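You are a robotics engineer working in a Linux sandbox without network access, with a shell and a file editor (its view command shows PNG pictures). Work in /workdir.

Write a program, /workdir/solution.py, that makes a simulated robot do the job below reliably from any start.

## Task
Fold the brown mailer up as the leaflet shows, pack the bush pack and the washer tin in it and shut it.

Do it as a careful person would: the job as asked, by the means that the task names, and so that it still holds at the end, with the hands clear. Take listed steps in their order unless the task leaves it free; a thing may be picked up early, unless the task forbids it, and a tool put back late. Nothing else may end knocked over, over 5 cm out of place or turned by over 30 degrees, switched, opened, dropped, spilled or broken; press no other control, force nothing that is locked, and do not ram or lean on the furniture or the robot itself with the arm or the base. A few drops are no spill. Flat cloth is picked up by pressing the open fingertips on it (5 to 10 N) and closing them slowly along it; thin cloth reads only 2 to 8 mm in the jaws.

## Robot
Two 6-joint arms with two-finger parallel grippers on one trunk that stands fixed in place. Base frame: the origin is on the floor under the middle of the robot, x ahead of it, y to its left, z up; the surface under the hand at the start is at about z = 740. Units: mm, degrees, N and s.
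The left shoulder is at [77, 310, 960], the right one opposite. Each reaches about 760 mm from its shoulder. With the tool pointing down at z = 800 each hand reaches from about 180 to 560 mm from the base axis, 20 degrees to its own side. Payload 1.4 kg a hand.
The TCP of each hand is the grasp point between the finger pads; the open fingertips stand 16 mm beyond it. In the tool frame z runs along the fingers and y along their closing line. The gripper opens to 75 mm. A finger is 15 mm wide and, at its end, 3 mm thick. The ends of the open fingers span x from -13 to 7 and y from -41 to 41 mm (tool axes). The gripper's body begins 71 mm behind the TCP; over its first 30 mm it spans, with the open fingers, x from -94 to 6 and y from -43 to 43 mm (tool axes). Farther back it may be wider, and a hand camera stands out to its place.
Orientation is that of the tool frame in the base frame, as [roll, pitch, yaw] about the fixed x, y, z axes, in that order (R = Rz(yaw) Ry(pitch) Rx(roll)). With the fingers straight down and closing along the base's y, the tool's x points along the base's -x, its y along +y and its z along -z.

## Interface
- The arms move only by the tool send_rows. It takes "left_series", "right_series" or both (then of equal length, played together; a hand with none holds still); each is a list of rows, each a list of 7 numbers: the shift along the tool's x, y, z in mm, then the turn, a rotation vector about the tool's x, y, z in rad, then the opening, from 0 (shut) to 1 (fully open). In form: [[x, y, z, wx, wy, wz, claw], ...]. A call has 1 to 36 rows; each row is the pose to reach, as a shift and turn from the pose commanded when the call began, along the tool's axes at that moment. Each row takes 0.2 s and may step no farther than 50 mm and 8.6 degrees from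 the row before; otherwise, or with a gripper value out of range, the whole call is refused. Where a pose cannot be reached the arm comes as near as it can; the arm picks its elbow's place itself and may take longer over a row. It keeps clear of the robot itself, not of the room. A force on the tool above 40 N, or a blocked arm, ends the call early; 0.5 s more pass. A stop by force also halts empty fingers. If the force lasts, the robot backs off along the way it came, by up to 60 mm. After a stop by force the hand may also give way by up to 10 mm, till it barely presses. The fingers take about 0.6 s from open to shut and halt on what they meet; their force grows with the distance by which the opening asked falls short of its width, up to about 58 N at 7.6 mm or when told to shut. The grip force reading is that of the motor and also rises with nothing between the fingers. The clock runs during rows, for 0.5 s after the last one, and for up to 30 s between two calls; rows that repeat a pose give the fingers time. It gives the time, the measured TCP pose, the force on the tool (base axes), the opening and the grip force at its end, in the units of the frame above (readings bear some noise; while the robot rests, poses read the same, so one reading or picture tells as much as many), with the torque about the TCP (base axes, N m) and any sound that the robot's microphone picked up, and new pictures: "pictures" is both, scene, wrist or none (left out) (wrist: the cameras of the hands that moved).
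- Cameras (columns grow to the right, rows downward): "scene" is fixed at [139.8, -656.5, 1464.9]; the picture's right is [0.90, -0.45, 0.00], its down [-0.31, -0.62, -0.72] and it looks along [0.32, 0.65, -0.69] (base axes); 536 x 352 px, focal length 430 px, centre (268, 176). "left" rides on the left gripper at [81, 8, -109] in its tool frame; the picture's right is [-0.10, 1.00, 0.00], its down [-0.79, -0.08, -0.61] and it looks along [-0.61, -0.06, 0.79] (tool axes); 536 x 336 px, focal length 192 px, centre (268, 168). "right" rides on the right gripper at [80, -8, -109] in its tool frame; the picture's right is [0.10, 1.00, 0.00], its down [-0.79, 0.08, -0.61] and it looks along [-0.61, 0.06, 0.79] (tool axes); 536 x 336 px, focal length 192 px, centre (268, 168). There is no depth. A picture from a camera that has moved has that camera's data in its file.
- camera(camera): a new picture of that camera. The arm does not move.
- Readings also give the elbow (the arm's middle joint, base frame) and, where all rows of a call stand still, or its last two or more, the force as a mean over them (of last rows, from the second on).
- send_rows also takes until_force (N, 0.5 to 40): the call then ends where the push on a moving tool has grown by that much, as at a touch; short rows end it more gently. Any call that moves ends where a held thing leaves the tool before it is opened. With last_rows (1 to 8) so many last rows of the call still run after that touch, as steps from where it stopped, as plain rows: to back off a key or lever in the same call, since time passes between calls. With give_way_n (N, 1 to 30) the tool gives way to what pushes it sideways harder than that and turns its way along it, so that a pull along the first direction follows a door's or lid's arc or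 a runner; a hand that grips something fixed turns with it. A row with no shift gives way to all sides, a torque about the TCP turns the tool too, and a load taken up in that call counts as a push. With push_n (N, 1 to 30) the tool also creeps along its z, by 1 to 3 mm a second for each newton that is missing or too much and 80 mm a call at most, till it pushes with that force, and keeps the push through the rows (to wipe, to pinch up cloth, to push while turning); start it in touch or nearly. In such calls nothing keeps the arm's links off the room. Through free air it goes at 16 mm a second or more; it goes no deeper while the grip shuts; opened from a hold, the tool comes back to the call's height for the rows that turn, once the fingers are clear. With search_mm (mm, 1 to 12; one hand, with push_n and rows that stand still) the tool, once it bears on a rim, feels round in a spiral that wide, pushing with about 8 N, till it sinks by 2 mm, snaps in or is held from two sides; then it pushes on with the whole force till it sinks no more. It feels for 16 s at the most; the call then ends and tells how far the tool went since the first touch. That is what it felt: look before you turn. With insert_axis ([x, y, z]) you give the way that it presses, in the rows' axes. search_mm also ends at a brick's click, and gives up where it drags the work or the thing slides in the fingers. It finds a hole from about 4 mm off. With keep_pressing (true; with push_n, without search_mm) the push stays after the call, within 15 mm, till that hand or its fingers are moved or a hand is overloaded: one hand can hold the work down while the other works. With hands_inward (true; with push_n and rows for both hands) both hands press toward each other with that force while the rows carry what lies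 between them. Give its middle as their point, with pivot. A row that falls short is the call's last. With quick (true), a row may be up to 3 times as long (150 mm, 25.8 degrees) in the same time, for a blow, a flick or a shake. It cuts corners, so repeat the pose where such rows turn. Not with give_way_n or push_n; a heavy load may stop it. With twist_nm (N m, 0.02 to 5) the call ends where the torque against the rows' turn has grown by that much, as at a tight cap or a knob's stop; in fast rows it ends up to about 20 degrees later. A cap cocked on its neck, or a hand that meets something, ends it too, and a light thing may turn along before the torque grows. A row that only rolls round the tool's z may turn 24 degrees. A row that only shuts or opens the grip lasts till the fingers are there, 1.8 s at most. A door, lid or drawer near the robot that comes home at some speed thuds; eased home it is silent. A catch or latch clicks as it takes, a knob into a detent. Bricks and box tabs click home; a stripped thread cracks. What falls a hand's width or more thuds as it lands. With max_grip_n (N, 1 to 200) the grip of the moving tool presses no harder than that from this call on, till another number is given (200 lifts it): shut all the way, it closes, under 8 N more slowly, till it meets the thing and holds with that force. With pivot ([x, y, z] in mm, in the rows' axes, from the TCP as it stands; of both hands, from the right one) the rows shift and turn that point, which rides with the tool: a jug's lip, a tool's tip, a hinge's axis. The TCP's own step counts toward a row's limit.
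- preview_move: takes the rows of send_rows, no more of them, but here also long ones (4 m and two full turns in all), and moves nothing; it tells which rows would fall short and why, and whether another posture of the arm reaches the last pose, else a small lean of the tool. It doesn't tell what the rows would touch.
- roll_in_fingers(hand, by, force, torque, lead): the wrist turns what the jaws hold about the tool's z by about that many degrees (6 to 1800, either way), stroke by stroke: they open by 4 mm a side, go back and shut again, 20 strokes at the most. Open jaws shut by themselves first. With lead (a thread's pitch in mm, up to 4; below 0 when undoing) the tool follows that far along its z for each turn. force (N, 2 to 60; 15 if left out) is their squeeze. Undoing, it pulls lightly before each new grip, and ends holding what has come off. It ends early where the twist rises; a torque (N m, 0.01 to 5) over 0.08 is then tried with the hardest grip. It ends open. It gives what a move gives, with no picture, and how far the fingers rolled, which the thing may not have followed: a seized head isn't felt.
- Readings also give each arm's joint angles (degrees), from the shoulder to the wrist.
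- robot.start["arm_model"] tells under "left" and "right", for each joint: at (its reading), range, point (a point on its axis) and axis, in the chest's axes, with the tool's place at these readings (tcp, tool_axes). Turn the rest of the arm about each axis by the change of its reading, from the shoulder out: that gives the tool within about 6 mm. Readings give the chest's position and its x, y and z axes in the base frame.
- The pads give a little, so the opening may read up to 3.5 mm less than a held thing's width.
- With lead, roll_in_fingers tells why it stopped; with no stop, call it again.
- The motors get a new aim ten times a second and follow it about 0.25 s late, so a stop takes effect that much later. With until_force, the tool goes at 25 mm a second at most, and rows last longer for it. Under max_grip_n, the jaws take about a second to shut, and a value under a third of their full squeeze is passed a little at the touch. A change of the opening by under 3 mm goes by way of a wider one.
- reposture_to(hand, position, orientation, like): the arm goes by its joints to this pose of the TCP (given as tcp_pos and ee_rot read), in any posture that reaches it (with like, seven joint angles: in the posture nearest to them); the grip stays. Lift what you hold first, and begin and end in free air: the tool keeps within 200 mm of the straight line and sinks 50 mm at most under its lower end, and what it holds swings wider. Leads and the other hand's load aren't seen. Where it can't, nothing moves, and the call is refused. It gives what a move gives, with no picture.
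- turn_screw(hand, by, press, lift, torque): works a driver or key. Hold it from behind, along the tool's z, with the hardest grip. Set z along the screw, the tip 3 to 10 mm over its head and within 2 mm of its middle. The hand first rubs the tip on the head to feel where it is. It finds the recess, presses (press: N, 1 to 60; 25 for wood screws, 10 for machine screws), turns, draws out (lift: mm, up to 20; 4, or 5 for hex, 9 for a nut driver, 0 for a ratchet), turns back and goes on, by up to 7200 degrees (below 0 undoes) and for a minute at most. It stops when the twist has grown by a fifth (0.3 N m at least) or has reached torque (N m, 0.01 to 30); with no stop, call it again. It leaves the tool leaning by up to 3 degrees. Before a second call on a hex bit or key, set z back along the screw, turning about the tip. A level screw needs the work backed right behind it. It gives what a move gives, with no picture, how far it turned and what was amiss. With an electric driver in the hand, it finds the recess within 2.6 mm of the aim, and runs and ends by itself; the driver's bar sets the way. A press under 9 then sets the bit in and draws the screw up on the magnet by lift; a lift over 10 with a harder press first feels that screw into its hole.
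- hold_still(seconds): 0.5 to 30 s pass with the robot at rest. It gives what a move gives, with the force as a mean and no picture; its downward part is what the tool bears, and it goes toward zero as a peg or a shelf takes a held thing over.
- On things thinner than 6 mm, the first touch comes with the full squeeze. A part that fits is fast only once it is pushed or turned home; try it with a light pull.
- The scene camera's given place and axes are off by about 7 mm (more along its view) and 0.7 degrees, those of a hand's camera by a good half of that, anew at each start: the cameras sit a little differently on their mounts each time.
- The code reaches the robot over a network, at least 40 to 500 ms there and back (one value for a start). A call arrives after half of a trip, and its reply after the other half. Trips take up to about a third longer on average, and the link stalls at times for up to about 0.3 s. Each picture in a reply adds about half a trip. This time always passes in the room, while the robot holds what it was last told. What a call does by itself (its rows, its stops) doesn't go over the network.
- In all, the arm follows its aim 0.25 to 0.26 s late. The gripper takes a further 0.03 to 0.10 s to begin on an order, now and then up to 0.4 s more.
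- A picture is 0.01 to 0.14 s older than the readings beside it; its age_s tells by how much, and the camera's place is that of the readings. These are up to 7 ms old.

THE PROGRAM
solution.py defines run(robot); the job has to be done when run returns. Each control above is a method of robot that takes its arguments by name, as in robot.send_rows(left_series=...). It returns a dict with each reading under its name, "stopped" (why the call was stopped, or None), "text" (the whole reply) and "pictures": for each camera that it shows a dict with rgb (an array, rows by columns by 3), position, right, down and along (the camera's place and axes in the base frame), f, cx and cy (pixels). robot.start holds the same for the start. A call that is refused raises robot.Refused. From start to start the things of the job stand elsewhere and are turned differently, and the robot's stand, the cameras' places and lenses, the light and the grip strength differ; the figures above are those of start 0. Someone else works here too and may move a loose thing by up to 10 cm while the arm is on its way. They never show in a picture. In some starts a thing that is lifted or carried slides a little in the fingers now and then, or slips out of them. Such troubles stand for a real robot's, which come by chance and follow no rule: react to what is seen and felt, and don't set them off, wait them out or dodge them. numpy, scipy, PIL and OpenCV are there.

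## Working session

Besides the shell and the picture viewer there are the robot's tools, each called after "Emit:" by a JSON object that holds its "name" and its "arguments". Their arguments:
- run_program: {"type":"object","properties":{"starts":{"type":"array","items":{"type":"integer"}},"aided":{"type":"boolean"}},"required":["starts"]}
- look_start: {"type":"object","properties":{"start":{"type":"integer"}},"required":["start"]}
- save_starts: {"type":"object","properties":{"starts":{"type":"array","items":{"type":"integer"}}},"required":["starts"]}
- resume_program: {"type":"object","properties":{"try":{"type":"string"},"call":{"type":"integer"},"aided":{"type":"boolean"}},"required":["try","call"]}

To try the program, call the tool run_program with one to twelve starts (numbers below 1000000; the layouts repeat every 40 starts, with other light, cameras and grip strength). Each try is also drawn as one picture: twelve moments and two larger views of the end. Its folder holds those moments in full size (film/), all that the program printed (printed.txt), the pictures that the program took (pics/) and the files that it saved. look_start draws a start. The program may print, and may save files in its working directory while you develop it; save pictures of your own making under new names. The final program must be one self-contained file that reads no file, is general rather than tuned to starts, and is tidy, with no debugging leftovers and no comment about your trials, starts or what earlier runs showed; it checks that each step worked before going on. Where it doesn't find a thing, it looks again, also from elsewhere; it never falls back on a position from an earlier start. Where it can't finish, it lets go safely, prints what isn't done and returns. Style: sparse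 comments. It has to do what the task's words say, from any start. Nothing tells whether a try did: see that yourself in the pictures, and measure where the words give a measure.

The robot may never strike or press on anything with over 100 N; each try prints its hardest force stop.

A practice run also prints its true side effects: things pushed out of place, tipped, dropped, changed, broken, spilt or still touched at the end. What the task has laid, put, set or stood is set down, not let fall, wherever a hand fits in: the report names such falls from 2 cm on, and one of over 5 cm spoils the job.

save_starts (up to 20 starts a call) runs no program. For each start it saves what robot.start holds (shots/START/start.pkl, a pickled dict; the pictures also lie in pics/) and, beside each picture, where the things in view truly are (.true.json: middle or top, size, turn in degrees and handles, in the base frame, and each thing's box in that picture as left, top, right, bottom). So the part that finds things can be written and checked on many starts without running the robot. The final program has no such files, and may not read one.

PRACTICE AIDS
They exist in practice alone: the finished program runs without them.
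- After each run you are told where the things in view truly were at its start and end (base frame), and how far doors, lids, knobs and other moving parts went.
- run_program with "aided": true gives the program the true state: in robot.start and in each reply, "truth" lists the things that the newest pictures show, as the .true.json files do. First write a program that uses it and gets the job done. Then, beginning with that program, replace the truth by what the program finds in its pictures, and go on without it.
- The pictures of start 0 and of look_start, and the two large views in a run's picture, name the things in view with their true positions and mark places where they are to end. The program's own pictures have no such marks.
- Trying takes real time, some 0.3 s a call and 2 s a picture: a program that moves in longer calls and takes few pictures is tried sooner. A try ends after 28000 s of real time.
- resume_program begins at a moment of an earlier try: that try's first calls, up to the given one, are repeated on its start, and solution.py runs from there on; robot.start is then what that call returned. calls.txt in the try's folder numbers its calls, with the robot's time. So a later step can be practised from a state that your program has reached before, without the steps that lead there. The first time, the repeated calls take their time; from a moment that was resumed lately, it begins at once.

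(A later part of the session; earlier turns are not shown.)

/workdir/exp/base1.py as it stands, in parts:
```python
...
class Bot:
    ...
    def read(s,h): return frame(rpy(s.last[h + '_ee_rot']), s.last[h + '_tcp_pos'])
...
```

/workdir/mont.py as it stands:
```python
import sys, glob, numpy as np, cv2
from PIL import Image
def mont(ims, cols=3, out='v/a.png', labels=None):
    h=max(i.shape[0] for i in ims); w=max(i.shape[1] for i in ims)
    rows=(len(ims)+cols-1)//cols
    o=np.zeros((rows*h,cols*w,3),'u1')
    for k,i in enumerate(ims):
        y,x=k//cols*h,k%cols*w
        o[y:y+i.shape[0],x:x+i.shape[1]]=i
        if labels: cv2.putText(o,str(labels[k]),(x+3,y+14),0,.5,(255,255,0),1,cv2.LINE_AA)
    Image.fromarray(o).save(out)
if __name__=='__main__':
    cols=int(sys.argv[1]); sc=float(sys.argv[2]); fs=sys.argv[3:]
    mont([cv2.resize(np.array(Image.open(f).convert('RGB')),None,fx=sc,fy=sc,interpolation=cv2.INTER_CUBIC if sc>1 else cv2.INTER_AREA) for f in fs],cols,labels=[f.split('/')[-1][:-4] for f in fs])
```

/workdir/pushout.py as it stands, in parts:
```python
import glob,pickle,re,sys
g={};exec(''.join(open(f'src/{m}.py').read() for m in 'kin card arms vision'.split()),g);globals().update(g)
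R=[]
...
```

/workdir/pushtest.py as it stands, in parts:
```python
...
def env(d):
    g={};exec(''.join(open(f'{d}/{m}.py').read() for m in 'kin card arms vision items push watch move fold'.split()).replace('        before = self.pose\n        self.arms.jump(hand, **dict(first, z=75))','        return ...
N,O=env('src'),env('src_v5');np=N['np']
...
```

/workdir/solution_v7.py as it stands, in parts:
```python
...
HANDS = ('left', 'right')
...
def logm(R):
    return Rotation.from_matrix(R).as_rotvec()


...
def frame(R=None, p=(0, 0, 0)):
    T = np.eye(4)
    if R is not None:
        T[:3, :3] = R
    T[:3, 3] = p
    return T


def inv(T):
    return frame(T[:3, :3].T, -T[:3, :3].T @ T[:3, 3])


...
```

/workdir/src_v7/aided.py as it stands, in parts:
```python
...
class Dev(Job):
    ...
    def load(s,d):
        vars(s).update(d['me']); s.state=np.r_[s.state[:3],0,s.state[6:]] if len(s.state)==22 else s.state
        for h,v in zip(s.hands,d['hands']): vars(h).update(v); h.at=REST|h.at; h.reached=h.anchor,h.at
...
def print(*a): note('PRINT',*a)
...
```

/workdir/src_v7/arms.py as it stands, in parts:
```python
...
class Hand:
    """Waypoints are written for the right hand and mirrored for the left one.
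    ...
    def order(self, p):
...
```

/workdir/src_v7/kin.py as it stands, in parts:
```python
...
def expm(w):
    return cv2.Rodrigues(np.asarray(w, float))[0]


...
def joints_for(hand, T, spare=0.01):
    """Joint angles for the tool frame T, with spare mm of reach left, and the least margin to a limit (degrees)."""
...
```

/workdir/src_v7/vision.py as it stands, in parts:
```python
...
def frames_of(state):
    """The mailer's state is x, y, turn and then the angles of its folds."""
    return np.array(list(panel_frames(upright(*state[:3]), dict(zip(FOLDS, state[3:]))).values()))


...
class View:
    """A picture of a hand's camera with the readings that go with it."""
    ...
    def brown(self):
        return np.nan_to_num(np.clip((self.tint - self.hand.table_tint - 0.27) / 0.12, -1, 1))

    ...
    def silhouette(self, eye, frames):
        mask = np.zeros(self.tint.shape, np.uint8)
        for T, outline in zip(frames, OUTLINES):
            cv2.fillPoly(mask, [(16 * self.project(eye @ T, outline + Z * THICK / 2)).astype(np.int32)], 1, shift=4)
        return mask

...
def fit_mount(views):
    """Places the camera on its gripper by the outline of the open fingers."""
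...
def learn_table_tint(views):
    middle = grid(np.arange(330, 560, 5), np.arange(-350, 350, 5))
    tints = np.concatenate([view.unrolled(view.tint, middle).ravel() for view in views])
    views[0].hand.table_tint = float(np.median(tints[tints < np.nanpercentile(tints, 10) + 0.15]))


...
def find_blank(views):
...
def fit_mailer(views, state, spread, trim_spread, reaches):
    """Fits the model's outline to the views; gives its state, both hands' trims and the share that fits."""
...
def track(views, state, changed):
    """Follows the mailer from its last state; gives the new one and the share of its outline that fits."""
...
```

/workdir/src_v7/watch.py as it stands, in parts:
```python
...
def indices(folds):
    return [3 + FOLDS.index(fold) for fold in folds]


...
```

Emit:
{"name": "resume_program", "arguments": {"try": "082_start380", "call": 547, "aided": true}}

```text
start 380: the program ran to its end; ended at 1116 s after 3 calls; force stops 0; side effects: none; picture: runs/083_start380/film.png
truly, at the start (base frame, mm): brown mailer middle [369.0, -107.0, 741.0], turned -51.0 degrees; bush pack middle [466.0, 240.0, 750.0], turned -92.0 degrees; brown mailer inside top [372.0, -104.0, 743.0], turned -51.0 degrees; washer tin middle [345.0, -332.0, 749.0], turned 38.0 degrees; brown mailer right front ear middle [370.0, -245.0, 741.0], turned to -0.0 degrees (shut 90.0, open 0.0); brown mailer left back ear middle [367.0, 31.0, 741.0], turned to 0.0 degrees (shut 90.0, open 0.0); brown mailer left wall top middle [270.0, 16.0, 741.0], turned to 0.0 degrees (shut 90.0, open 0.0); brown mailer right outer wall middle [444.0, -201.0, 741.0], turned to -0.0 degrees (shut 90.0, open 0.0); brown mailer left inner wall middle [248.0, 43.0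, 741.0], turned to 0.0 degrees (shut 90.0, open 0.0); brown mailer left outer wall middle [293.0, -12.0, 741.0], turned to -0.0 degrees (shut 90.0, open 0.0); brown mailer front wall middle [301.0, -161.0, 741.0], turned to 0.0 degrees (shut 90.0, open 0.0); brown mailer right wall top middle [467.0, -229.0, 741.0], turned to 0.0 degrees (shut 90.0, open 0.0); brown mailer left lid wing middle [439.0, 79.0, 741.0], turned to 0.0 degrees (shut 90.0, open 0.0); brown mailer right inner wall middle [489.0, -257.0, 741.0], turned to 0.0 degrees (shut 90.0, open 0.0); brown mailer right back ear middle [503.0, -138.0, 741.0], turned to 0.0 degrees (shut 90.0, open 0.0); brown mailer back wall middle [436.0, -53.0, 741.0], turned to -0.0 degrees (shut 90.0, open 0.0)
truly, at the end (base frame, mm): brown mailer right outer wall middle [344.0, -86.0, 774.0], turned to 89.7 degrees (shut 90.0, open 0.0); brown mailer left outer wall middle [350.0, 90.0, 774.0], turned to 89.7 degrees (shut 90.0, open 0.0); brown mailer right wall top middle [344.0, -83.0, 807.0], turned to 79.7 degrees (shut 90.0, open 0.0); brown mailer left wall top middle [350.0, 87.0, 807.0], turned to 79.9 degrees (shut 90.0, open 0.0); brown mailer right inner wall middle [345.0, -79.0, 776.0], turned to 99.5 degrees (shut 90.0, open 0.0); brown mailer left inner wall middle [350.0, 83.0, 776.0], turned to 99.4 degrees (shut 90.0, open 0.0); nipple holder middle [440.0, 380.0, 750.0], turned -90.0 degrees; brown mailer lid middle [348.0, 2.0, 804.0], turned to 91.3 degrees (shut 90.0, open 0.0); brown mailer front wall middle [293.0, 4.0, 774.0], turned to 89.1 degrees (shut 90.0, open 0.0); blanking slide middle [487.0, 465.0, 799.0], turned -90.0 degrees; leaflet middle [766.0, -132.0, 873.0], turned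 -89.0 degrees
truly, parts that move: brown mailer right front ear turns from 90 (shut) to 0 (open) degrees: -0 at the start, -27.8 to 161.7 on the way, 89.5 at the end; brown mailer left back ear turns from 90 (shut) to 0 (open) degrees: 0 at the start, -36.1 to 156.7 on the way, 89.5 at the end; brown mailer left wall top turns from 90 (shut) to 0 (open) degrees: 0 at the start, -0.6 to 99.1 on the way, 79.9 at the end; brown mailer right outer wall turns from 90 (shut) to 0 (open) degrees: -0 at the start, -0 to 90.4 on the way, 89.7 at the end; brown mailer left inner wall turns from 90 (shut) to 0 (open) degrees: 0 at the start, 0 to 112.3 on the way, 99.4 at the end; brown mailer left outer wall turns from 90 (shut) to 0 (open) degrees: -0 at the start, -0.4 to 90.4 on the way, 89.7 at the end; brown mailer front wall turns from 90 (shut) to 0 (open) degrees: 0 at the start, 0 to 148.4 on the way, 89.1 at the end; brown mailer right wall top turns from 90 (shut) to 0 (open) degrees: 0 at the start, 0 to 99.2 on the way, 79.7 at the end
(347.2 2.0 -0.0 y-91.9 t0) F89 Lid91 rfe90 rbe90 rO90 rT80 rI100 rW94 lfe90 lbe90 lO90 lT80 lI99 lW94
```

```bash
cd /workdir && cp solution_v7.py solution.py && cat runs/082_start380/pics/607_left.json; echo; cat src/kin.py src/arms.py; cat lg.py all.sh; ls runs/*/log.pkl | tail -30 | tr '\n' ' '
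```

```text
{"position": [284.4, 305.2, 862.3], "right": [0.0668, 0.6283, -0.775], "down": [0.7954, 0.4355, 0.4215], "along": [0.6024, -0.6446, -0.4707], "f": 191.7, "cx": 268.0, "cy": 168.0, "age_s": 0.083}
import re
from contextlib import suppress
from itertools import product

import cv2
import numpy as np
from scipy import ndimage
from scipy.spatial import KDTree
from scipy.spatial.transform import Rotation

X, Y, Z = np.eye(3)
DOWN = np.diag([-1.0, 1.0, -1.0])
HANDS = ('left', 'right')
SIDE = {'left': 1.0, 'right': -1.0}


def vec(*a):
    return np.array(a, float)


def unit(v):
    return np.asarray(v, float) / np.linalg.norm(v)


def expm(w):
    return cv2.Rodrigues(np.asarray(w, float))[0]


def logm(R):
    return Rotation.from_matrix(R).as_rotvec()


def rot(axis, deg):
    return expm(unit(axis) * np.radians(deg))


def frame(R=None, p=(0, 0, 0)):
    T = np.eye(4)
    if R is not None:
        T[:3, :3] = R
    T[:3, 3] = p
    return T


def inv(T):
    return frame(T[:3, :3].T, -T[:3, :3].T @ T[:3, 3])


def apply(T, p):
    return np.asarray(p, float) @ T[:3, :3].T + T[:3, 3]


def about(point, axis, deg):
    R = rot(axis, deg)
    return frame(R, np.asarray(point, float) - R @ point)


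def wrap(deg):
    return (deg + 180.0) % 360.0 - 180.0


def arc(r, deg, aside=0.0):
    """A point r along a panel raised by deg, and aside off its underside: (way out, height)."""
    s, c = np.sin(np.radians(deg)), np.cos(np.radians(deg))
    return r * c + aside * s, THICK / 2 + r * s - aside * c


def way_of(deg):
    return vec(np.cos(np.radians(deg)), np.sin(np.radians(deg)))


def sweep(a, b, step):
    return np.linspace(a, b, 2 + int(abs(b - a) / step))[1:]


JOINT_LO = vec(-148, -88, 2, -88, 2, -118)
JOINT_HI = vec(173, 118, 175, 88, 178, 118)
JOINT_ZERO = vec(0, 0, 90, 90, 90, 0)
JOINT_AT = vec((60, 0, 960), (80, 0, 960), (80, 0, 1224), (325, 0, 1284), (325, 0, 1210), (325, 0, 1210))
TCP_AT = vec(281, 0, 1043.7)


def chain(hand, q):
    """Tool frame, joint axes and joint points for the joint angles q."""
    s = SIDE[hand]
    T, axes, points = frame(p=(0, 300 * s, 0)), [], []
    for p, a, d in zip(JOINT_AT, (-s * Z, Y, Y, Y, s * X, s * Z), q - JOINT_ZERO):
        axes.append(T[:3, :3] @ a)
        points.append(apply(T, p))
        T = T @ about(p, a, d)
    return T @ frame(DOWN, TCP_AT), np.array(axes), np.array(points)


def joints_for(hand, T, spare=0.01):
    """Joint angles for the tool frame T, with spare mm of reach left, and the least margin to a limit (degrees)."""
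    s = SIDE[hand]
    x, z = T[:3, 0], T[:3, 2]
    w = T[:3, 3] - 166.3 * z - 44 * x - vec(60, 300 * s, 960)
    yaw = np.arctan2(w[1], w[0])
    out, across = vec(np.cos(yaw), np.sin(yaw), 0), vec(-np.sin(yaw), np.cos(yaw), 0)
    pitch = np.arctan2(-z @ out, -z[2])
    side = np.arcsin(np.clip(z @ across, -1, 1))
    r, h = w @ out - 20 + 74 * np.sin(pitch), w[2] + 74 * np.cos(pitch)
    d, fore = np.hypot(r, h), np.hypot(245, 60)
    over = max(0.0, d - 264 - fore + spare)
    d -= over
    q2 = np.arctan2(r, h) - np.arccos(np.clip((264 ** 2 + d * d - fore ** 2) / (2 * 264 * d), -1, 1))
    q3 = np.arccos(np.clip((d * d - 264 ** 2 - fore ** 2) / (2 * 264 * fore), -1, 1)) + np.arctan2(60, 245)
    x0 = expm(across * pitch) @ -out
    roll = np.arctan2(np.cross(x0, x) @ z, x0 @ x)
    q = np.degrees([-s * yaw, q2, q3, pitch + np.pi - q2 - q3, np.pi / 2 + s * side, -s * roll])
    return q, min((q - JOINT_LO).min(), (JOINT_HI - q).min(), (q[2] - 24) / 2) - over


STIFFNESS = vec(250, 250, 200, 14, 14, 12)
OPEN, SPARE_REACH = 75.0, 8.0
FACING = np.array([[0.0, -1, 0], [-1, 0, 0], [0, 0, -1]])
# A hand's trim: per joint an offset, a gain and a bow; the shoulder's tilt and shift; the camera's shift and bloom.
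TRIM_SPREAD = np.r_[2, 2, 2, 2, 2, 4, [0.7] * 6, [0.2] * 6, 0.3, 0.5, 3, 3, 1.5, 1, 1, 1, 0.3]
USUAL_TRIM = np.r_[[0] * 6, -0.25, -0.2, -0.7, -0.25, -0.8, -0.15, [0] * 6, 0, -0.4, 3.5, 0, -0.5, 1.6, 0, -0.2, -0.15]
REST = dict(x=300, y=-40, z=220, out=15, front=0, spin=0, tilt=0, gap=OPEN, off=0, fx=0, fy=0, press=0, bear=1)


class Setback(Exception):
    """A step did not come off; it may be tried again."""


def attitude(out, front, spin, tilt=0):
    return rot(X, tilt) @ rot(Y, out) @ rot(X, front) @ rot(Z, spin) @ FACING


def joint_errors(trim, q):
    swing = np.radians(q - (15, 20, 100, 50, 80, 0))
    return trim[:6] + trim[6:12] * swing + trim[12:18] * swing ** 2


def apart(A, B):
    return np.linalg.norm((A - B)[:3, 3]), np.degrees(np.linalg.norm(logm(A[:3, :3].T @ B[:3, :3])))


def between(A, B, share):
    D = inv(A) @ B
    return A @ frame(expm(logm(D[:3, :3]) * share), D[:3, 3] * share)


def within_limits(starts, goals):
    rows = []
    for goal in goals:
        n = 1 + int(max(np.max(np.divide(apart(A, B), (48, 8.3))) for A, (B, _) in zip(starts, goal)))
        rows += [[(between(A, B, k / n), waypoint) for A, (B, waypoint) in zip(starts, goal)] for k in range(1, n + 1)]
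        starts = [B for B, _ in goal]
    return rows


class Hand:
    """Waypoints are written for the right hand and mirrored for the left one.

    x, y, z: the fingertips in the anchor frame (x outward, y toward the lid); off: that point's offset along
    the closing line; out, front, spin: lean and roll; fx, fy, press: the force that the soft joints are to give.
    """

    def __init__(self, name, anchor):
        self.name, self.s = name, -SIDE[name]
        self.anchor, self.at = anchor, dict(REST)
        self.trim, self.mount, self.table_tint = USUAL_TRIM, None, 0.0
        self.sent, self.reached, self.rows = None, (self.anchor, self.at), []

    def tool(self, p):
        R = attitude(p['out'], p['front'], p['spin'], p['tilt'])
        T = frame(R, vec(p['x'], p['y'], p['z']) - R @ (0, p['off'], 16))
        return self.anchor @ np.diag([self.s, 1, 1, 1]) @ T @ np.diag([1, self.s, 1, 1])

    def shoulder_error(self, trim):
        R, shoulder = expm(np.radians([*trim[18:20], 0])), vec(60, -300 * self.s, 960)
        return frame(R, shoulder - R @ shoulder + trim[20:23])

    def true_tool(self, q, trim):
        return self.shoulder_error(trim) @ chain(self.name, q + joint_errors(trim, q))[0]

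    def order(self, p):
        T = inv(self.shoulder_error(self.trim)) @ self.tool(p)
        q = joints_for(self.name, T, SPARE_REACH)[0]
        _, axes, points = chain(self.name, q)
        force = self.anchor[:3, :3] @ (self.s * p['fx'], p['fy'], -p['press'])
        torque = np.cross(axes, apply(T, (0, self.s * p['off'] * p['bear'], 16)) - points) @ force / 1000
        q = q - joint_errors(self.trim, q) + np.degrees(torque / STIFFNESS)
        return chain(self.name, np.clip(q, JOINT_LO + 0.5, JOINT_HI - 0.5))[0]

    def reaches(self, **changes):
        return joints_for(self.name, self.order(dict(self.at, **changes)))[1] > 3

    def to(self, step=35, turn=7.5, **changes):
        a, b = self.at, dict(self.at, **changes)
        shift, angle = apart(self.tool(a), self.tool(b))
        n = 1 + int(max(shift / step, angle / turn, abs(a['press'] - b['press']) / 9))
        for k in range(1, n + 1):
            p = {key: a[key] + (b[key] - a[key]) * k / n for key in b}
            self.rows.append((self.order(p), (self.anchor, p)))
        self.at = b
        return self

    def carry(self, anchor, step=30):
        start, (shift, angle) = self.anchor, apart(self.anchor, anchor)
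        for k in sweep(0, 1, 1 / max(shift / step, angle / 7, 1)):
            self.anchor = between(start, anchor, k)
            self.to()
        return self

    def back_off(self, distance):
        way = attitude(*(self.at[key] for key in ('out', 'front', 'spin', 'tilt')))[:, 2]
        for _ in range(0, distance, 15):
            step = {key: self.at[key] - 15 * along for key, along in zip('xyz', way)}
            if self.reaches(**step):
                self.to(**step)
        return self

    def ease_shut(self):
        for gap in range(20, -1, -4):
            self.to(gap=gap)
        return self.dwell(2)

    def dwell(self, rows):
        for _ in range(rows):
            self.to()
        return self


class Arms:
    def __init__(self, robot, anchor):
        self.robot, self.reply = robot, robot.start
        self.left, self.right = self.hands = [Hand(name, anchor) for name in HANDS]
        self.clicks = 0

    def take_in(self, reply):
        self.reply = reply
        self.clicks += reply['text'].count('click')

    def other(self, hand):
        return self.left if hand is self.right else self.right

    def reading(self, hand):
        R = Rotation.from_euler('xyz', self.reply[hand.name + '_ee_rot'], degrees=True).as_matrix()
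        return frame(R, self.reply[hand.name + '_tcp_pos'])

    def joints(self, hand):
        return joints_for(hand.name, self.reading(hand))[0]

    def opening(self, hand):
        return self.reply[hand.name + '_opening']

    def tip(self, hand):
        """Where the waypoint's point has got to, in the waypoint's terms."""
        T = inv(hand.anchor) @ hand.true_tool(self.joints(hand), hand.trim)
        return apply(T, (0, hand.s * hand.at['off'], 16)) * (hand.s, 1, 1)

    def jump(self, hand, **changes):
        T = hand.order(dict(hand.at, **changes))
        try:
            self.reply = self.robot.reposture_to(
                hand=hand.name, position=T[:3, 3].tolist(),
                orientation=Rotation.from_matrix(T[:3, :3]).as_euler('xyz', degrees=True).tolist(),
                like=np.insert(joints_for(hand.name, T)[0], 2, 0).tolist())
        except self.robot.Refused as why:
            hand.anchor, hand.at = hand.reached
            raise Setback(why)
        hand.at = dict(hand.at, **changes)
        hand.sent, hand.reached = T, (hand.anchor, hand.at)

    def play(self, carrying=False, **options):
        """Sends the queued waypoints of both hands together."""
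        busy = [hand for hand in self.hands if hand.rows]
        if not busy:
            return
        length = max(len(hand.rows) for hand in busy)
        goals = [[hand.rows[min(i, len(hand.rows) - 1)] for hand in busy] for i in range(length)]
        for hand in busy:
            hand.rows = []
        for _ in range(20):
            goals = within_limits([hand.sent for hand in busy], goals)
            part, series = goals[:36], {}
            for k, hand in enumerate(busy):
                steps = [(inv(hand.sent) @ T, p['gap']) for T, (_, p) in (row[k] for row in part)]
                series[hand.name + '_series'] = [
                    np.r_[D[:3, 3], logm(D[:3, :3]), np.clip(gap / OPEN, 0, 1)].tolist() for D, gap in steps]
            self.take_in(self.robot.send_rows(**series, **options))
            stop = self.reply['stopped'] or ''.join(re.findall('out of reach.*', self.reply['text']))
            row = re.search(r'row (\d+)', stop)
            done = int(row.group(1)) - 1 if row else len(part)
            for hand, (T, waypoint) in zip(busy, part[max(0, done - 1)]):
                hand.sent, hand.reached = self.reading(hand) if stop else T, waypoint
            # A fold that gives way between the jaws reads like a lost grip.
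            if stop and (carrying or 'left the tool' not in stop):
                raise Setback(stop)
            goals = goals[done:]
            if not goals:
                return
        raise Setback('the move was stopped again and again')

    def wait(self, seconds):
        self.take_in(self.robot.hold_still(seconds=seconds))

    def picture(self, hand):
        return self.robot.camera(camera=hand.name)['pictures'][hand.name]
import glob,pickle,sys,numpy as np,cv2
from mont import mont
def rundir(r=None):
    if r is None: return sorted(glob.glob('runs/*/'))[-1]
    a,_,b=str(r).partition('s'); return glob.glob('runs/%03d_start%s/'%(int(a),b or '*'))[0]
def load(r=None):
    R=rundir(r); L=pickle.load(open(R+'log.pkl','rb'))
    for c in ('left','right','scene'):
        fs=sorted(glob.glob(R+f'pics/*_{c}.png'),key=lambda f:int(f.split('/')[-1].split('_')[0])); ps=[l['pictures'][c] for l in L if c in l['pictures']]
        for f,p in zip(fs[::-1],ps[::-1]): p['file']=f
    for a,b in zip(L,L[1:]):
        if b['call']=='camera': b.update({k:v for k,v in a.items() if k not in b and k not in('look','truth')})
    return L
def rgb(p): return cv2.imread(p['file'])[...,::-1].copy()
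if __name__=='__main__':
    c,s,*ns=sys.argv[1:]; L=None; ims=[]; lab=[]
    for n in ns:
        if ':' in n or L is None:
            r,_,n=n.rpartition(':'); L={l['n']:l for l in load(r or None)}
        cam=n.lstrip('0123456789')
        for k,p in L[int(n.rstrip('lrs'))]['pictures'].items():
            if not cam or k[0] in cam: ims.append(cv2.resize(rgb(p)[:336],None,fx=float(s),fy=float(s),interpolation=cv2.INTER_AREA)); lab.append(n)
    mont(ims,int(c),labels=lab)
python3 mk.py 'get_ready()' 'raise_walls()' 'turn_ears_in()' 'lock_sides()' 'pack()' 'prepare_lid()' 'shut_lid()'
runs/066_start55/log.pkl runs/066_start63/log.pkl runs/066_start69/log.pkl runs/066_start71/log.pkl runs/066_start73/log.pkl runs/066_start79/log.pkl runs/066_start86/log.pkl runs/067_start54/log.pkl runs/068_start160/log.pkl runs/068_start162/log.pkl runs/068_start163/log.pkl runs/068_start164/log.pkl runs/068_start165/log.pkl runs/068_start167/log.pkl runs/068_start168/log.pkl runs/068_start170/log.pkl runs/068_start171/log.pkl runs/068_start172/log.pkl runs/068_start173/log.pkl runs/068_start176/log.pkl runs/069_start171/log.pkl runs/072_start231/log.pkl runs/074_start231/log.pkl runs/075_start231/log.pkl runs/078_start246/log.pkl runs/078_start250/log.pkl runs/078_start256/log.pkl runs/078_start276/log.pkl runs/080_start359/log.pkl runs/081_start359/log.pkl 
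```

```bash
cd /workdir && cat src/aided.py | head -70; nproc; python3 -c "
from lg import *
exec(open('solution_v7.py').read())
np.set_printoptions(precision=3,suppress=True)
for r in ('68s160','68s162','66s55'):
    L=load(r); l=L[0]
    for h in HANDS:
        p=l['pictures'][h]
        T=frame(Rotation.from_euler('xyz',l[h+'_ee_rot'],degrees=True).as_matrix(),l[h+'_tcp_pos'])
        M=inv(T)@frame(np.transpose([p[k] for k in ('right','down','along')]),p['position'])
        print(r,h,M[:3,3],np.degrees(logm(M[:3,:3])))
"; ls runs/082_start380/pics | grep png | head -60 | tr '\n' ' '
```

```text
def ints(a): return str(np.round(a).astype(int).tolist()).replace(' ','')
class Dev(Job):
    peeking=False; known={}; told={}
    def truth(s):
        r=s.arms.robot; pose,s.known=truth_state(r.truth,s.known)
        an={n:a for n,a in s.known.items() if abs(a-s.told.get(n,0))>2}; s.told.update(an)
        return pose,{n:a if abs(a)>1.5 else 1.5 for n,a in an.items()}
    def report(s,tag):
        pose,an=s.truth()
        d=ints(np.r_[(inv(pose)@s.pose)[:2,3],wrap(s.state[2]-np.degrees(np.arctan2(pose[1,0],pose[0,0])))]) if pose is not None else ints(s.state[:3])
        if getattr(s,'lastn',0)==s.arms.robot.n: return
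        s.lastn=s.arms.robot.n
        note(s.arms.robot.n,tag,brief(pose,an),'| err',d,*['%s=%.0f'%(short(n),s.angle(n)) for n in FOLDS if abs(s.angle(n)-s.known.get(n,0))>4])
    def look(s,*hands,**k):
        before=s.state.copy()
        try: super().look(*hands,**k)
        finally: s.report('look %.2f'%SHARE[-1]); s.arms.robot.log[-1].setdefault('first',dict(before=before,k=k)); s.arms.robot.log[-1]['look']=dict(before=before,after=s.state.copy(),k=k,hands=[h.name for h in hands],cal={h.name:(h.trim,h.mount,h.table_tint) for h in s.hands},known=dict(s.known))
    def walls(s):
        for f in (lambda:s.inspect(),lambda:s.inspect('front wall','back wall'),s.lid_is_down,lambda:s.look(*(h.to(x=130,y=-20,z=120,out=15) for h in s.hands)),lambda:s.look(*(h.to(x=130,y=-50,z=100,out=10,spin=90) for h in s.hands))):
            keep=s.state.copy(); f(); note('   est',*['%s %.1f/%.1f'%(short(n),s.angle(n),s.known.get(n,0)) for n in ('front wall','back wall','lid','tuck flap')]); s.state=keep
            T={t['name'][13:]:t for t in s.arms.robot.truth}
            note('   ears',*['%s %.1f'%(sd[0]+w[0],90-(np.hypot(*np.subtract(T[f'{sd} {w} ear']['centre'],T[sd+' wall top']['centre'])[:2])-30)/.54) for sd in HANDS for w in('front','back') if f'{sd} {w} ear' in T and sd+' wall top' in T])
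        s.rest(*s.hands)
    def calibrate(s,*a): super().calibrate(*a); s.report('calib %.2f'%SHARE[-1])
    def locate(s,name,*hands):
        p=super().locate(name,*hands); t=[t for t in s.arms.robot.truth if t['name']==name]
        note(s.arms.robot.n,name,p is not None and ints(p),t and ints([*t[0]['centre'],t[0]['yaw'],t[0]['tilt']])); return p
    def views(s,*hands):
        s.arms.play(); return super().views(*hands)
    def achieve(s,what,*a):
        if 'bring' not in what and 'push the' not in what and 'move the' not in what: note('--',what)
        return super().achieve(what,*a)
    def inspect(s,*f):
        r=s.arms.robot; o=super().inspect(*f); r.snaps[r.n]=pickle.dumps(dict(s.snap(),n=r.n)); return o
    def play(s,**k):
        busy=[h for h in s.hands if h.rows]
        if not(s.peeking and busy) or all(h.at==REST for h in busy): return super().play(**k)
        super().play(pictures='both',**k); pose,an=s.truth()
        note(' ',s.arms.robot.n,brief(pose,an),*['| %s e%s F%s op%.0f'%(h.name[0],ints(s.arms.tip(h)-[h.at[k] for k in 'xyz']),ints(h.anchor[:3,:3].T@s.arms.reply[h.name+'_wrist_force']*(h.s,1,1)),s.arms.opening(h)) for h in busy])
    def snap(s): return dict(me={k:(__import__('types').SimpleNamespace(**vars(v)) if k=='table' and v else v) for k,v in vars(s).items() if k not in ('arms','left','right','hands','pairs','seen','holder','loads')},hands=[dict(vars(h)) for h in s.hands])
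    def load(s,d):
        vars(s).update(d['me']); s.state=np.r_[s.state[:3],0,s.state[6:]] if len(s.state)==22 else s.state
        for h,v in zip(s.hands,d['hands']): vars(h).update(v); h.at=REST|h.at; h.reached=h.anchor,h.at
SHARE=[0]
def spy(f):
    def g(*a,**k): r=f(*a,**k); SHARE.append(r[-1]); return r
    return g
fit_mailer=spy(fit_mailer); track=spy(track)
def print(*a): note('PRINT',*a)
def run(robot):
    snap=pickle.loads(base64.b64decode(SNAP)) if SNAP else None
    r=Rec(robot,snap['n'] if snap else 0); j=Dev(r)
    try:
        if snap: j.load(snap)
        for step in STEPS:
            j.peeking=step[0]=='+'; note('==',step,'@',r.n,'t',round(j.arms.reply['time_s'])); eval('j.'+step.lstrip('+'),dict(globals(),j=j,L=j.left,R=j.right))
            j.play(); j.arms.wait(.5); r.snaps[r.n]=pickle.dumps(dict(j.snap(),n=r.n))
        note('== end @',r.n,'t',round(j.arms.reply['time_s']))
    except (Setback,Unfinished) as e: note('FAILED',repr(e))
    except Exception: note(traceback.format_exc())
    finally: r.save()
2
68s160 left [  80.572    8.082 -109.874] [-28.368 -31.234  91.83 ]
68s160 right [  79.369   -8.329 -109.255] [-30.473 -27.637  81.188]
68s162 left [  79.578    8.41  -109.384] [-28.429 -31.363  91.739]
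68s162 right [  80.586   -8.774 -109.365] [-30.547 -27.771  81.09 ]
66s55 left [  80.843    8.596 -109.675] [-28.487 -31.411  91.81 ]
66s55 right [  79.652   -8.38  -109.405] [-30.532 -27.736  81.115]
000_left.png 000_right.png 000_scene.png 006_left.png 007_right.png 010_left.png 011_right.png 015_left.png 016_right.png 020_left.png 021_right.png 024_left.png 025_right.png 029_left.png 030_right.png 034_left.png 035_right.png 044_right.png 048_right.png 056_right.png 062_left.png 066_left.png 074_left.png 077_left.png 078_right.png 084_right.png 085_left.png 095_left.png 096_right.png 101_left.png 102_right.png 110_left.png 111_right.png 116_left.png 117_right.png 126_left.png 127_right.png 132_right.png 133_left.png 141_left.png 142_right.png 146_left.png 149_left.png 152_left.png 156_left.png 159_left.png 162_left.png 166_left.png 169_left.png 172_left.png 176_left.png 179_left.png 182_left.png 185_left.png 189_left.png 194_right.png 198_right.png 201_right.png 204_right.png 207_right.png 
```

```bash
cd /workdir && cat > off.py <<'E'
import glob,json,sys,pickle,os
exec(''.join(open(f'src/{m}.py').read() for m in 'kin card arms vision items push watch move fold'.split()))
np.set_printoptions(precision=1,suppress=True,linewidth=200)
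MOUNT={'left':frame(expm(np.radians([-28.43,-31.33,91.8])),(80.3,8.4,-109.6)),'right':frame(expm(np.radians([-30.52,-27.72,81.13])),(79.9,-8.5,-109.35))}
class Fake:
    def __init__(s,R):
        s.fs=sorted([f for f in glob.glob(R+'/pics/*.png') if 'scene' not in f],key=lambda f:int(f.split('/')[-1].split('_')[0]))
        s.hands=[Hand(n,HOME) for n in HANDS]; s.cur={}
    def other(s,h): return s.hands[1-s.hands.index(h)]
    def side(s,i): return s.hands['right' in s.fs[i]]
    def picture(s,h):
        f=s.fs[s.cur[h]]; return dict(json.load(open(f[:-3]+'json')),rgb=cv2.imread(f)[...,::-1])
    def reading(s,h):
        if s.cur.get(h) is None: return h.order(REST)
        p=json.load(open(s.fs[s.cur[h]][:-3]+'json'))
        return frame(Rotation.from_matrix(np.transpose([p[k] for k in('right','down','along')])).as_matrix(),p['position'])@inv(MOUNT[h.name])
    def joints(s,h): return joints_for(h.name,s.reading(h))[0]
    def opening(s,h): return 74.9
    def views(s,*ii):
        s.cur={s.side(i):i for i in ii}; return [View(s,s.side(i)) for i in ii]
def calibrated(R):
    a=Fake(R); c='/tmp/cal_'+os.path.basename(R)+'.pkl'
    if os.path.exists(c):
        for h,v in zip(a.hands,pickle.load(open(c,'rb'))): vars(h).update(v)
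        return a
    def cal(views,state,reaches):
        state,trims,share=fit_mailer(views,state,np.r_[30,30,10,[0]*len(FOLDS)],TRIM_SPREAD,reaches)
        for h in a.hands: h.trim=trims[h]
        return share
    views=sum((a.views(i,i+1) for i in range(2,16,2)),[])
    for k in range(2): fit_mount(views[k::2]); learn_table_tint(views[k::2])
    s1=cal(views,find_blank(views),(25,20,14,8,4,3,3))
    k=''.join(a.side(i).name[0] for i in range(len(a.fs))).rindex('l'*14+'r'*14)
    views=a.views(k-2,k-1)+sum((a.views(i) for i in range(k,k+28)),[])
    st=track(views[:2],np.r_[find_blank(views)],[])[0]
    s2=cal(views,st,(14,8,4,3,3)); print(R,'%.2f %.2f'%(s1,s2))
    pickle.dump([vars(h) for h in a.hands],open(c,'wb')); return a
if __name__=='__main__':
    for R in sys.argv[1:]: calibrated(R)
E
export OMP_NUM_THREADS=1 OPENBLAS_NUM_THREADS=1; time (ls -d runs/082_* runs/079_* | xargs -n 12 -P 2 python3 off.py); cat src/card.py; head -17 src/fold.py
```

```text
runs/079_start323 0.99 0.93
runs/079_start326 0.97 0.96
runs/079_start329 0.98 0.94
runs/079_start330 0.98 0.97
runs/079_start333 0.99 0.94
runs/079_start336 0.98 0.96
runs/079_start343 0.99 0.95
runs/079_start344 0.99 0.94
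runs/079_start349 0.99 0.94
runs/079_start351 0.99 0.95
runs/079_start356 0.99 0.96
runs/079_start359 0.98 0.97
runs/082_start360 0.98 0.95
runs/082_start362 0.99 0.97
runs/082_start365 0.99 0.96
runs/082_start367 0.99 0.94
runs/082_start373 0.98 0.94
runs/082_start374 0.98 0.95
runs/082_start377 0.99 0.96
runs/082_start380 0.99 0.95
runs/082_start387 0.99 0.94
runs/082_start394 0.99 0.92
runs/082_start398 0.99 0.95
runs/082_start399 0.98 0.94


THICK = 2.8


def both_halves(*half):
    return list(half) + [(-x, y) for x, y in half[::-1] if x]


def die_cut():
    """Name: (parent, hinge point, way out from the hinge, outline), all in the flat blank."""
    ear = [(84.8, 57.2), (130, 57.2), (134, 61), (134, 101), (109.2, 115.1), (84.8, 116.6)]
    panels = {
        'base': (None, (0, 54), -Y, both_halves((88.2, -54), (88.2, 54))),
        'front wall': ('base', (0, -54), -Y, both_halves(
            (0, -107.6), (6, -109.3), (9.6, -113.4), (10.8, -118.5), (84.8, -118.5), (84.8, -54))),
        'back wall': (None, (0, 54), Y, both_halves((84.8, 54), (84.8, 118.8), (76.7, 118.8))),
        'lid': ('back wall', (0, 118.8), Y, both_halves((76.7, 118.8), (76.7, 223.5))),
        'tuck flap': ('lid', (0, 223.5), Y, both_halves(
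            (72, 223.5), (71.7, 267), (68, 275), (63, 279.5), (56, 281.8))),
    }
    for side, s in (('right ', 1), ('left ', -1)):
        for name, parent, outline in (
                ('front ear', 'front wall', [(x, -y) for x, y in ear[::-1]]),
                ('back ear', 'back wall', ear),
                ('outer wall', 'base', [(88.2, -55.4), (153.2, -55.4), (153.2, 55.4), (88.2, 55.4)]),
                ('wall top', side + 'outer wall', [(153.2, -52), (160.1, -52), (160.1, 52), (153.2, 52)]),
                ('inner wall', side + 'wall top', [
                    (160.1, -51.4), (222.6, -48.3), (222.6, -39), (225.8, -37), (225.8, -19), (222.6, -17),
                    (222.6, 17), (225.8, 19), (225.8, 37), (222.6, 39), (222.6, 48.3), (160.1, 51.4)]),
                ('lid wing', 'lid', [(76.7, 122), (82, 122.5), (96.5, 127.8), (111.5, 139.2), (125.2, 155.5),
                                     (132.3, 166.3), (132.3, 197.2), (76.7, 216.6)])):
            panels[side + name] = (parent, (s * outline[0][0], 0), s * X, [(s * x, y) for x, y in outline][::s])
    return panels


PANELS = die_cut()


def panel_frames(pose, angles):
    """The blank rocks on its back crease, so the base and the back wall have their angles to the table."""
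    frames = {}
    for name, (parent, hinge, way, _) in PANELS.items():
        frames[name] = frames.get(parent, pose) @ about((*hinge, THICK / 2), (way[1], -way[0], 0), angles[name])
    return frames


NUDGES = (0, 2, -2, 3.5, -3.5, 1, -1, 2.5)
ABOVE = dict(x=10, y=-25, z=140, out=10, spin=90)
# First and last angle, seconds there, and the hand's attitude at 0, 60, 120 and 165 degrees.
EAR_STROKES = {
    'back': ((-8, 95, 1, dict(z=18, out=52, front=(2, 20, 20, 20), spin=0)),
             (25, 168, 8, dict(z=22, out=(50, 50, 35, 35), front=(10, 10, 12, 22), spin=(114, 120, 120, 105)))),
    'front': ((-8, 166, 8, dict(z=24, out=50, front=0, spin=90)),),
}
SIDE_WALL = {'outer wall': 90, 'wall top': 80, 'inner wall': 100}
BESIDE_LID = dict(x=170, y=62, z=230, out=45, spin=90, tilt=-3, gap=50)


class Folder(Mover):
    """The handwork on the card. A crease springs back about half way, so each is bent well past square."""

real	0m52.374s
user	1m41.584s
sys	0m1.520s
```

```bash
cd /workdir && cat > off2.py <<'E'
from off import *
SH={'front wall':88,'back wall':87,'lid':92,'tuck flap':88}
for sd in HANDS: SH|={sd+' '+k:v for k,v in (SIDE_WALL|{'front ear':90,'back ear':90,'lid wing':91}).items()}
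iF,iB,iL,iT=indices(['front wall','back wall','lid','tuck flap'])
def tail(a):
    """pairs of pictures from the end, back to the look after shut"""
    out=[]; i=len(a.fs)-2
    def z(i): return json.load(open(a.fs[i][:-3]+'json'))['position'][2]
    lows=[k for k in range(len(a.fs)-2,len(a.fs)-22,-2) if z(k)<900 and z(k+1)<900]
    return [(k,k in lows) for k in range(min(lows)-2,len(a.fs),2)]
def look(views,st,ch):
    s,share=track(views,st,indices(ch)); st=st.copy(); kept=[0,1,2,iF,iB,iL]+indices(ch); st[kept]=s[kept]; return st,share
if __name__=='__main__':
  for R in sys.argv[1:]:
    a=calibrated(R); st=np.r_[350,0,-90,[SH.get(f,0) for f in FOLDS]]*1.; o=''
    for n,(k,low) in enumerate(tail(a)):
        st,sh=look(a.views(k,k+1),st,['lid'] if low else ['back wall'] if n else ['lid','tuck flap'])
        o+=' | %s F%.0f B%.0f L%.0f =%.0f %.2f'%('lo' if low else 'hi',st[iF],st[iB],st[iL],st[iB]+st[iL],sh)
    print(R[-3:],o)
E
export OMP_NUM_THREADS=1 OPENBLAS_NUM_THREADS=1; ls -d runs/082_* runs/079_* | xargs -n 12 -P 2 python3 off2.py 2>&1 | cut -c1-220
```

```text
323  | hi F90 B91 L85 =175 0.92 | lo F89 B87 L90 =178 0.83 | hi F87 B89 L88 =177 0.86 | hi F90 B91 L85 =175 0.95 | lo F90 B87 L90 =177 0.81
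326  | hi F89 B91 L84 =175 0.90 | lo F89 B86 L85 =171 0.80 | hi F89 B90 L89 =179 0.90 | hi F89 B91 L83 =175 0.87 | lo F89 B87 L83 =169 0.80
329  | hi F90 B91 L84 =175 0.94 | lo F90 B87 L90 =177 0.83 | hi F86 B89 L89 =178 0.91 | hi F90 B91 L84 =175 0.94 | lo F90 B87 L91 =177 0.86
330  | hi F90 B91 L85 =175 0.93 | lo F88 B87 L90 =178 0.75 | hi F89 B92 L85 =176 0.92 | lo F89 B87 L91 =178 0.78 | hi F89 B92 L84 =176 0.93 | lo F88 B87 L77 =164 0.76 | hi F89 B92 L78 =170 0.86 | lo F88 B87 L91 =178 0.74
333  | hi F83 B89 L86 =175 0.90 | lo F82 B86 L91 =177 0.75 | hi F86 B86 L89 =175 0.82 | hi F89 B91 L86 =177 0.92 | lo F90 B90 L86 =176 0.65
336  | hi F90 B88 L87 =175 0.92 | lo F89 B83 L95 =178 0.80 | hi F89 B87 L91 =178 0.96 | hi F89 B91 L91 =182 0.93 | lo F90 B88 L84 =173 0.72
343  | hi F86 B87 L89 =175 0.92 | lo F85 B82 L95 =177 0.73 | hi F86 B86 L91 =176 0.91 | hi F89 B90 L88 =178 0.80 | lo F90 B86 L91 =177 0.80
344  | hi F89 B91 L84 =175 0.90 | lo F89 B87 L89 =176 0.81 | hi F88 B88 L89 =177 0.80 | hi F89 B91 L85 =176 0.93 | lo F89 B87 L91 =178 0.82
349  | hi F90 B91 L84 =175 0.89 | lo F89 B85 L93 =178 0.82 | hi F86 B89 L88 =178 0.87 | hi F89 B90 L85 =175 0.91 | lo F90 B86 L85 =171 0.79
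351  | hi F88 B87 L88 =175 0.96 | lo F85 B81 L96 =176 0.77 | hi F86 B86 L91 =176 0.87 | hi F89 B91 L91 =182 0.82 | lo F89 B85 L92 =177 0.80
356  | hi F89 B89 L86 =175 0.95 | lo F89 B83 L94 =178 0.79 | hi F88 B88 L90 =177 0.86 | hi F89 B90 L90 =179 0.94 | lo F89 B85 L92 =177 0.77
Traceback (most recent call last):
  File "/workdir/off2.py", line 16, in <module>
    for n,(k,low) in enumerate(tail(a)):
                               ~~~~^^^
  File "/workdir/off2.py", line 10, in tail
    return [(k,k in lows) for k in range(min(lows)-2,len(a.fs),2)]
                                         ~~~^^^^^^
ValueError: min() iterable argument is empty
360  | hi F89 B89 L86 =175 0.95 | lo F89 B82 L92 =174 0.81 | hi F89 B86 L91 =177 0.91 | hi F89 B90 L93 =183 0.96 | lo F89 B85 L92 =177 0.79
362  | hi F90 B90 L85 =175 0.91 | lo F89 B86 L91 =178 0.83 | hi F88 B89 L89 =178 0.88 | hi F90 B91 L84 =175 0.92 | lo F90 B86 L91 =178 0.85
365  | hi F90 B89 L86 =176 0.95 | lo F89 B84 L93 =177 0.75 | hi F86 B88 L90 =177 0.86 | hi F89 B90 L86 =176 0.94 | lo F90 B86 L92 =178 0.78
367  | hi F90 B91 L84 =175 0.95 | lo F90 B87 L90 =177 0.82 | hi F87 B90 L88 =178 0.91 | hi F90 B91 L85 =176 0.96 | lo F90 B87 L90 =177 0.83 | hi F87 B90 L88 =178 0.91 | hi F90 B91 L85 =176 0.95 | lo F89 B89 L88 =177 0.82
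373  | hi F89 B91 L84 =175 0.93 | lo F90 B89 L89 =178 0.86 | hi F88 B90 L88 =178 0.89 | hi F89 B91 L84 =175 0.94 | lo F90 B89 L89 =178 0.86
374  | hi F89 B90 L85 =175 0.92 | lo F89 B77 L84 =161 0.80 | hi F85 B88 L88 =177 0.81 | hi F89 B90 L85 =175 0.93 | lo F88 B77 L82 =159 0.81
377  | hi F89 B89 L87 =176 0.96 | lo F88 B84 L95 =179 0.77 | hi F87 B86 L91 =176 0.74 | hi F89 B90 L85 =176 0.96 | lo F90 B86 L93 =179 0.76
380  | hi F90 B91 L84 =175 0.93 | lo F90 B85 L92 =178 0.80 | hi F89 B92 L85 =176 0.90 | lo F90 B85 L92 =177 0.82 | hi F89 B91 L86 =177 0.88 | lo F89 B86 L92 =178 0.81 | hi F88 B92 L85 =177 0.90 | lo F90 B85 L92 =177 0.81
387  | hi F90 B91 L84 =175 0.92 | lo F91 B87 L91 =178 0.76 | hi F87 B90 L88 =178 0.90 | hi F90 B91 L84 =175 0.91 | lo F90 B88 L90 =178 0.84
394  | hi F89 B92 L84 =175 0.91 | lo F89 B86 L93 =179 0.81 | hi F87 B88 L89 =177 0.77 | hi F89 B91 L84 =175 0.94 | lo F88 B86 L93 =179 0.81
398  | hi F90 B91 L84 =175 0.94 | lo F89 B86 L91 =177 0.74 | hi F87 B88 L89 =177 0.79 | hi F90 B91 L85 =175 0.94 | lo F90 B86 L90 =177 0.78
399  | hi F89 B90 L84 =174 0.93 | lo F89 B83 L94 =177 0.80 | hi F86 B88 L88 =177 0.82 | hi F89 B90 L84 =175 0.93 | lo F89 B84 L94 =178 0.81
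```

```bash
cd /workdir && cat > off3.py <<'E'
from off2 import *
from mont import mont
ims=[];lab=[]
for R,which in (('082_start374',-1),('079_start330',-3),('082_start380',-1),('079_start326',-1)):
    a=calibrated('runs/'+R); st=np.r_[350,0,-90,[SH.get(f,0) for f in FOLDS]]*1.; T=tail(a)
    for n,(k,low) in enumerate(T):
        vs=a.views(k,k+1); st,sh=look(vs,st,['lid'] if low else ['back wall'] if n else ['lid','tuck flap'])
        if n==len(T)+which:
            for v in vs:
                im=v.rgb.copy(); b=v.brown(); m=np.stack([b>0,b==0,b<0],-1)*160.
                for I in (im,m):
                    I=cv2.resize(I.astype(np.uint8),None,fx=2,fy=2)
                    cs,_=cv2.findContours(cv2.resize(v.silhouette(v.eye(),frames_of(st)),None,fx=2,fy=2),0,1); cv2.drawContours(I,cs,-1,(255,255,0),1)
                    x0=130 if v.hand.name=='left' else 580
                    ims.append(I[0:340,x0:x0+360]); lab.append(R[-3:]+' %.0f'%(st[iB]+st[iL]))
mont(ims,4,labels=lab)
E
python3 off3.py
```

```text
(no output)
```

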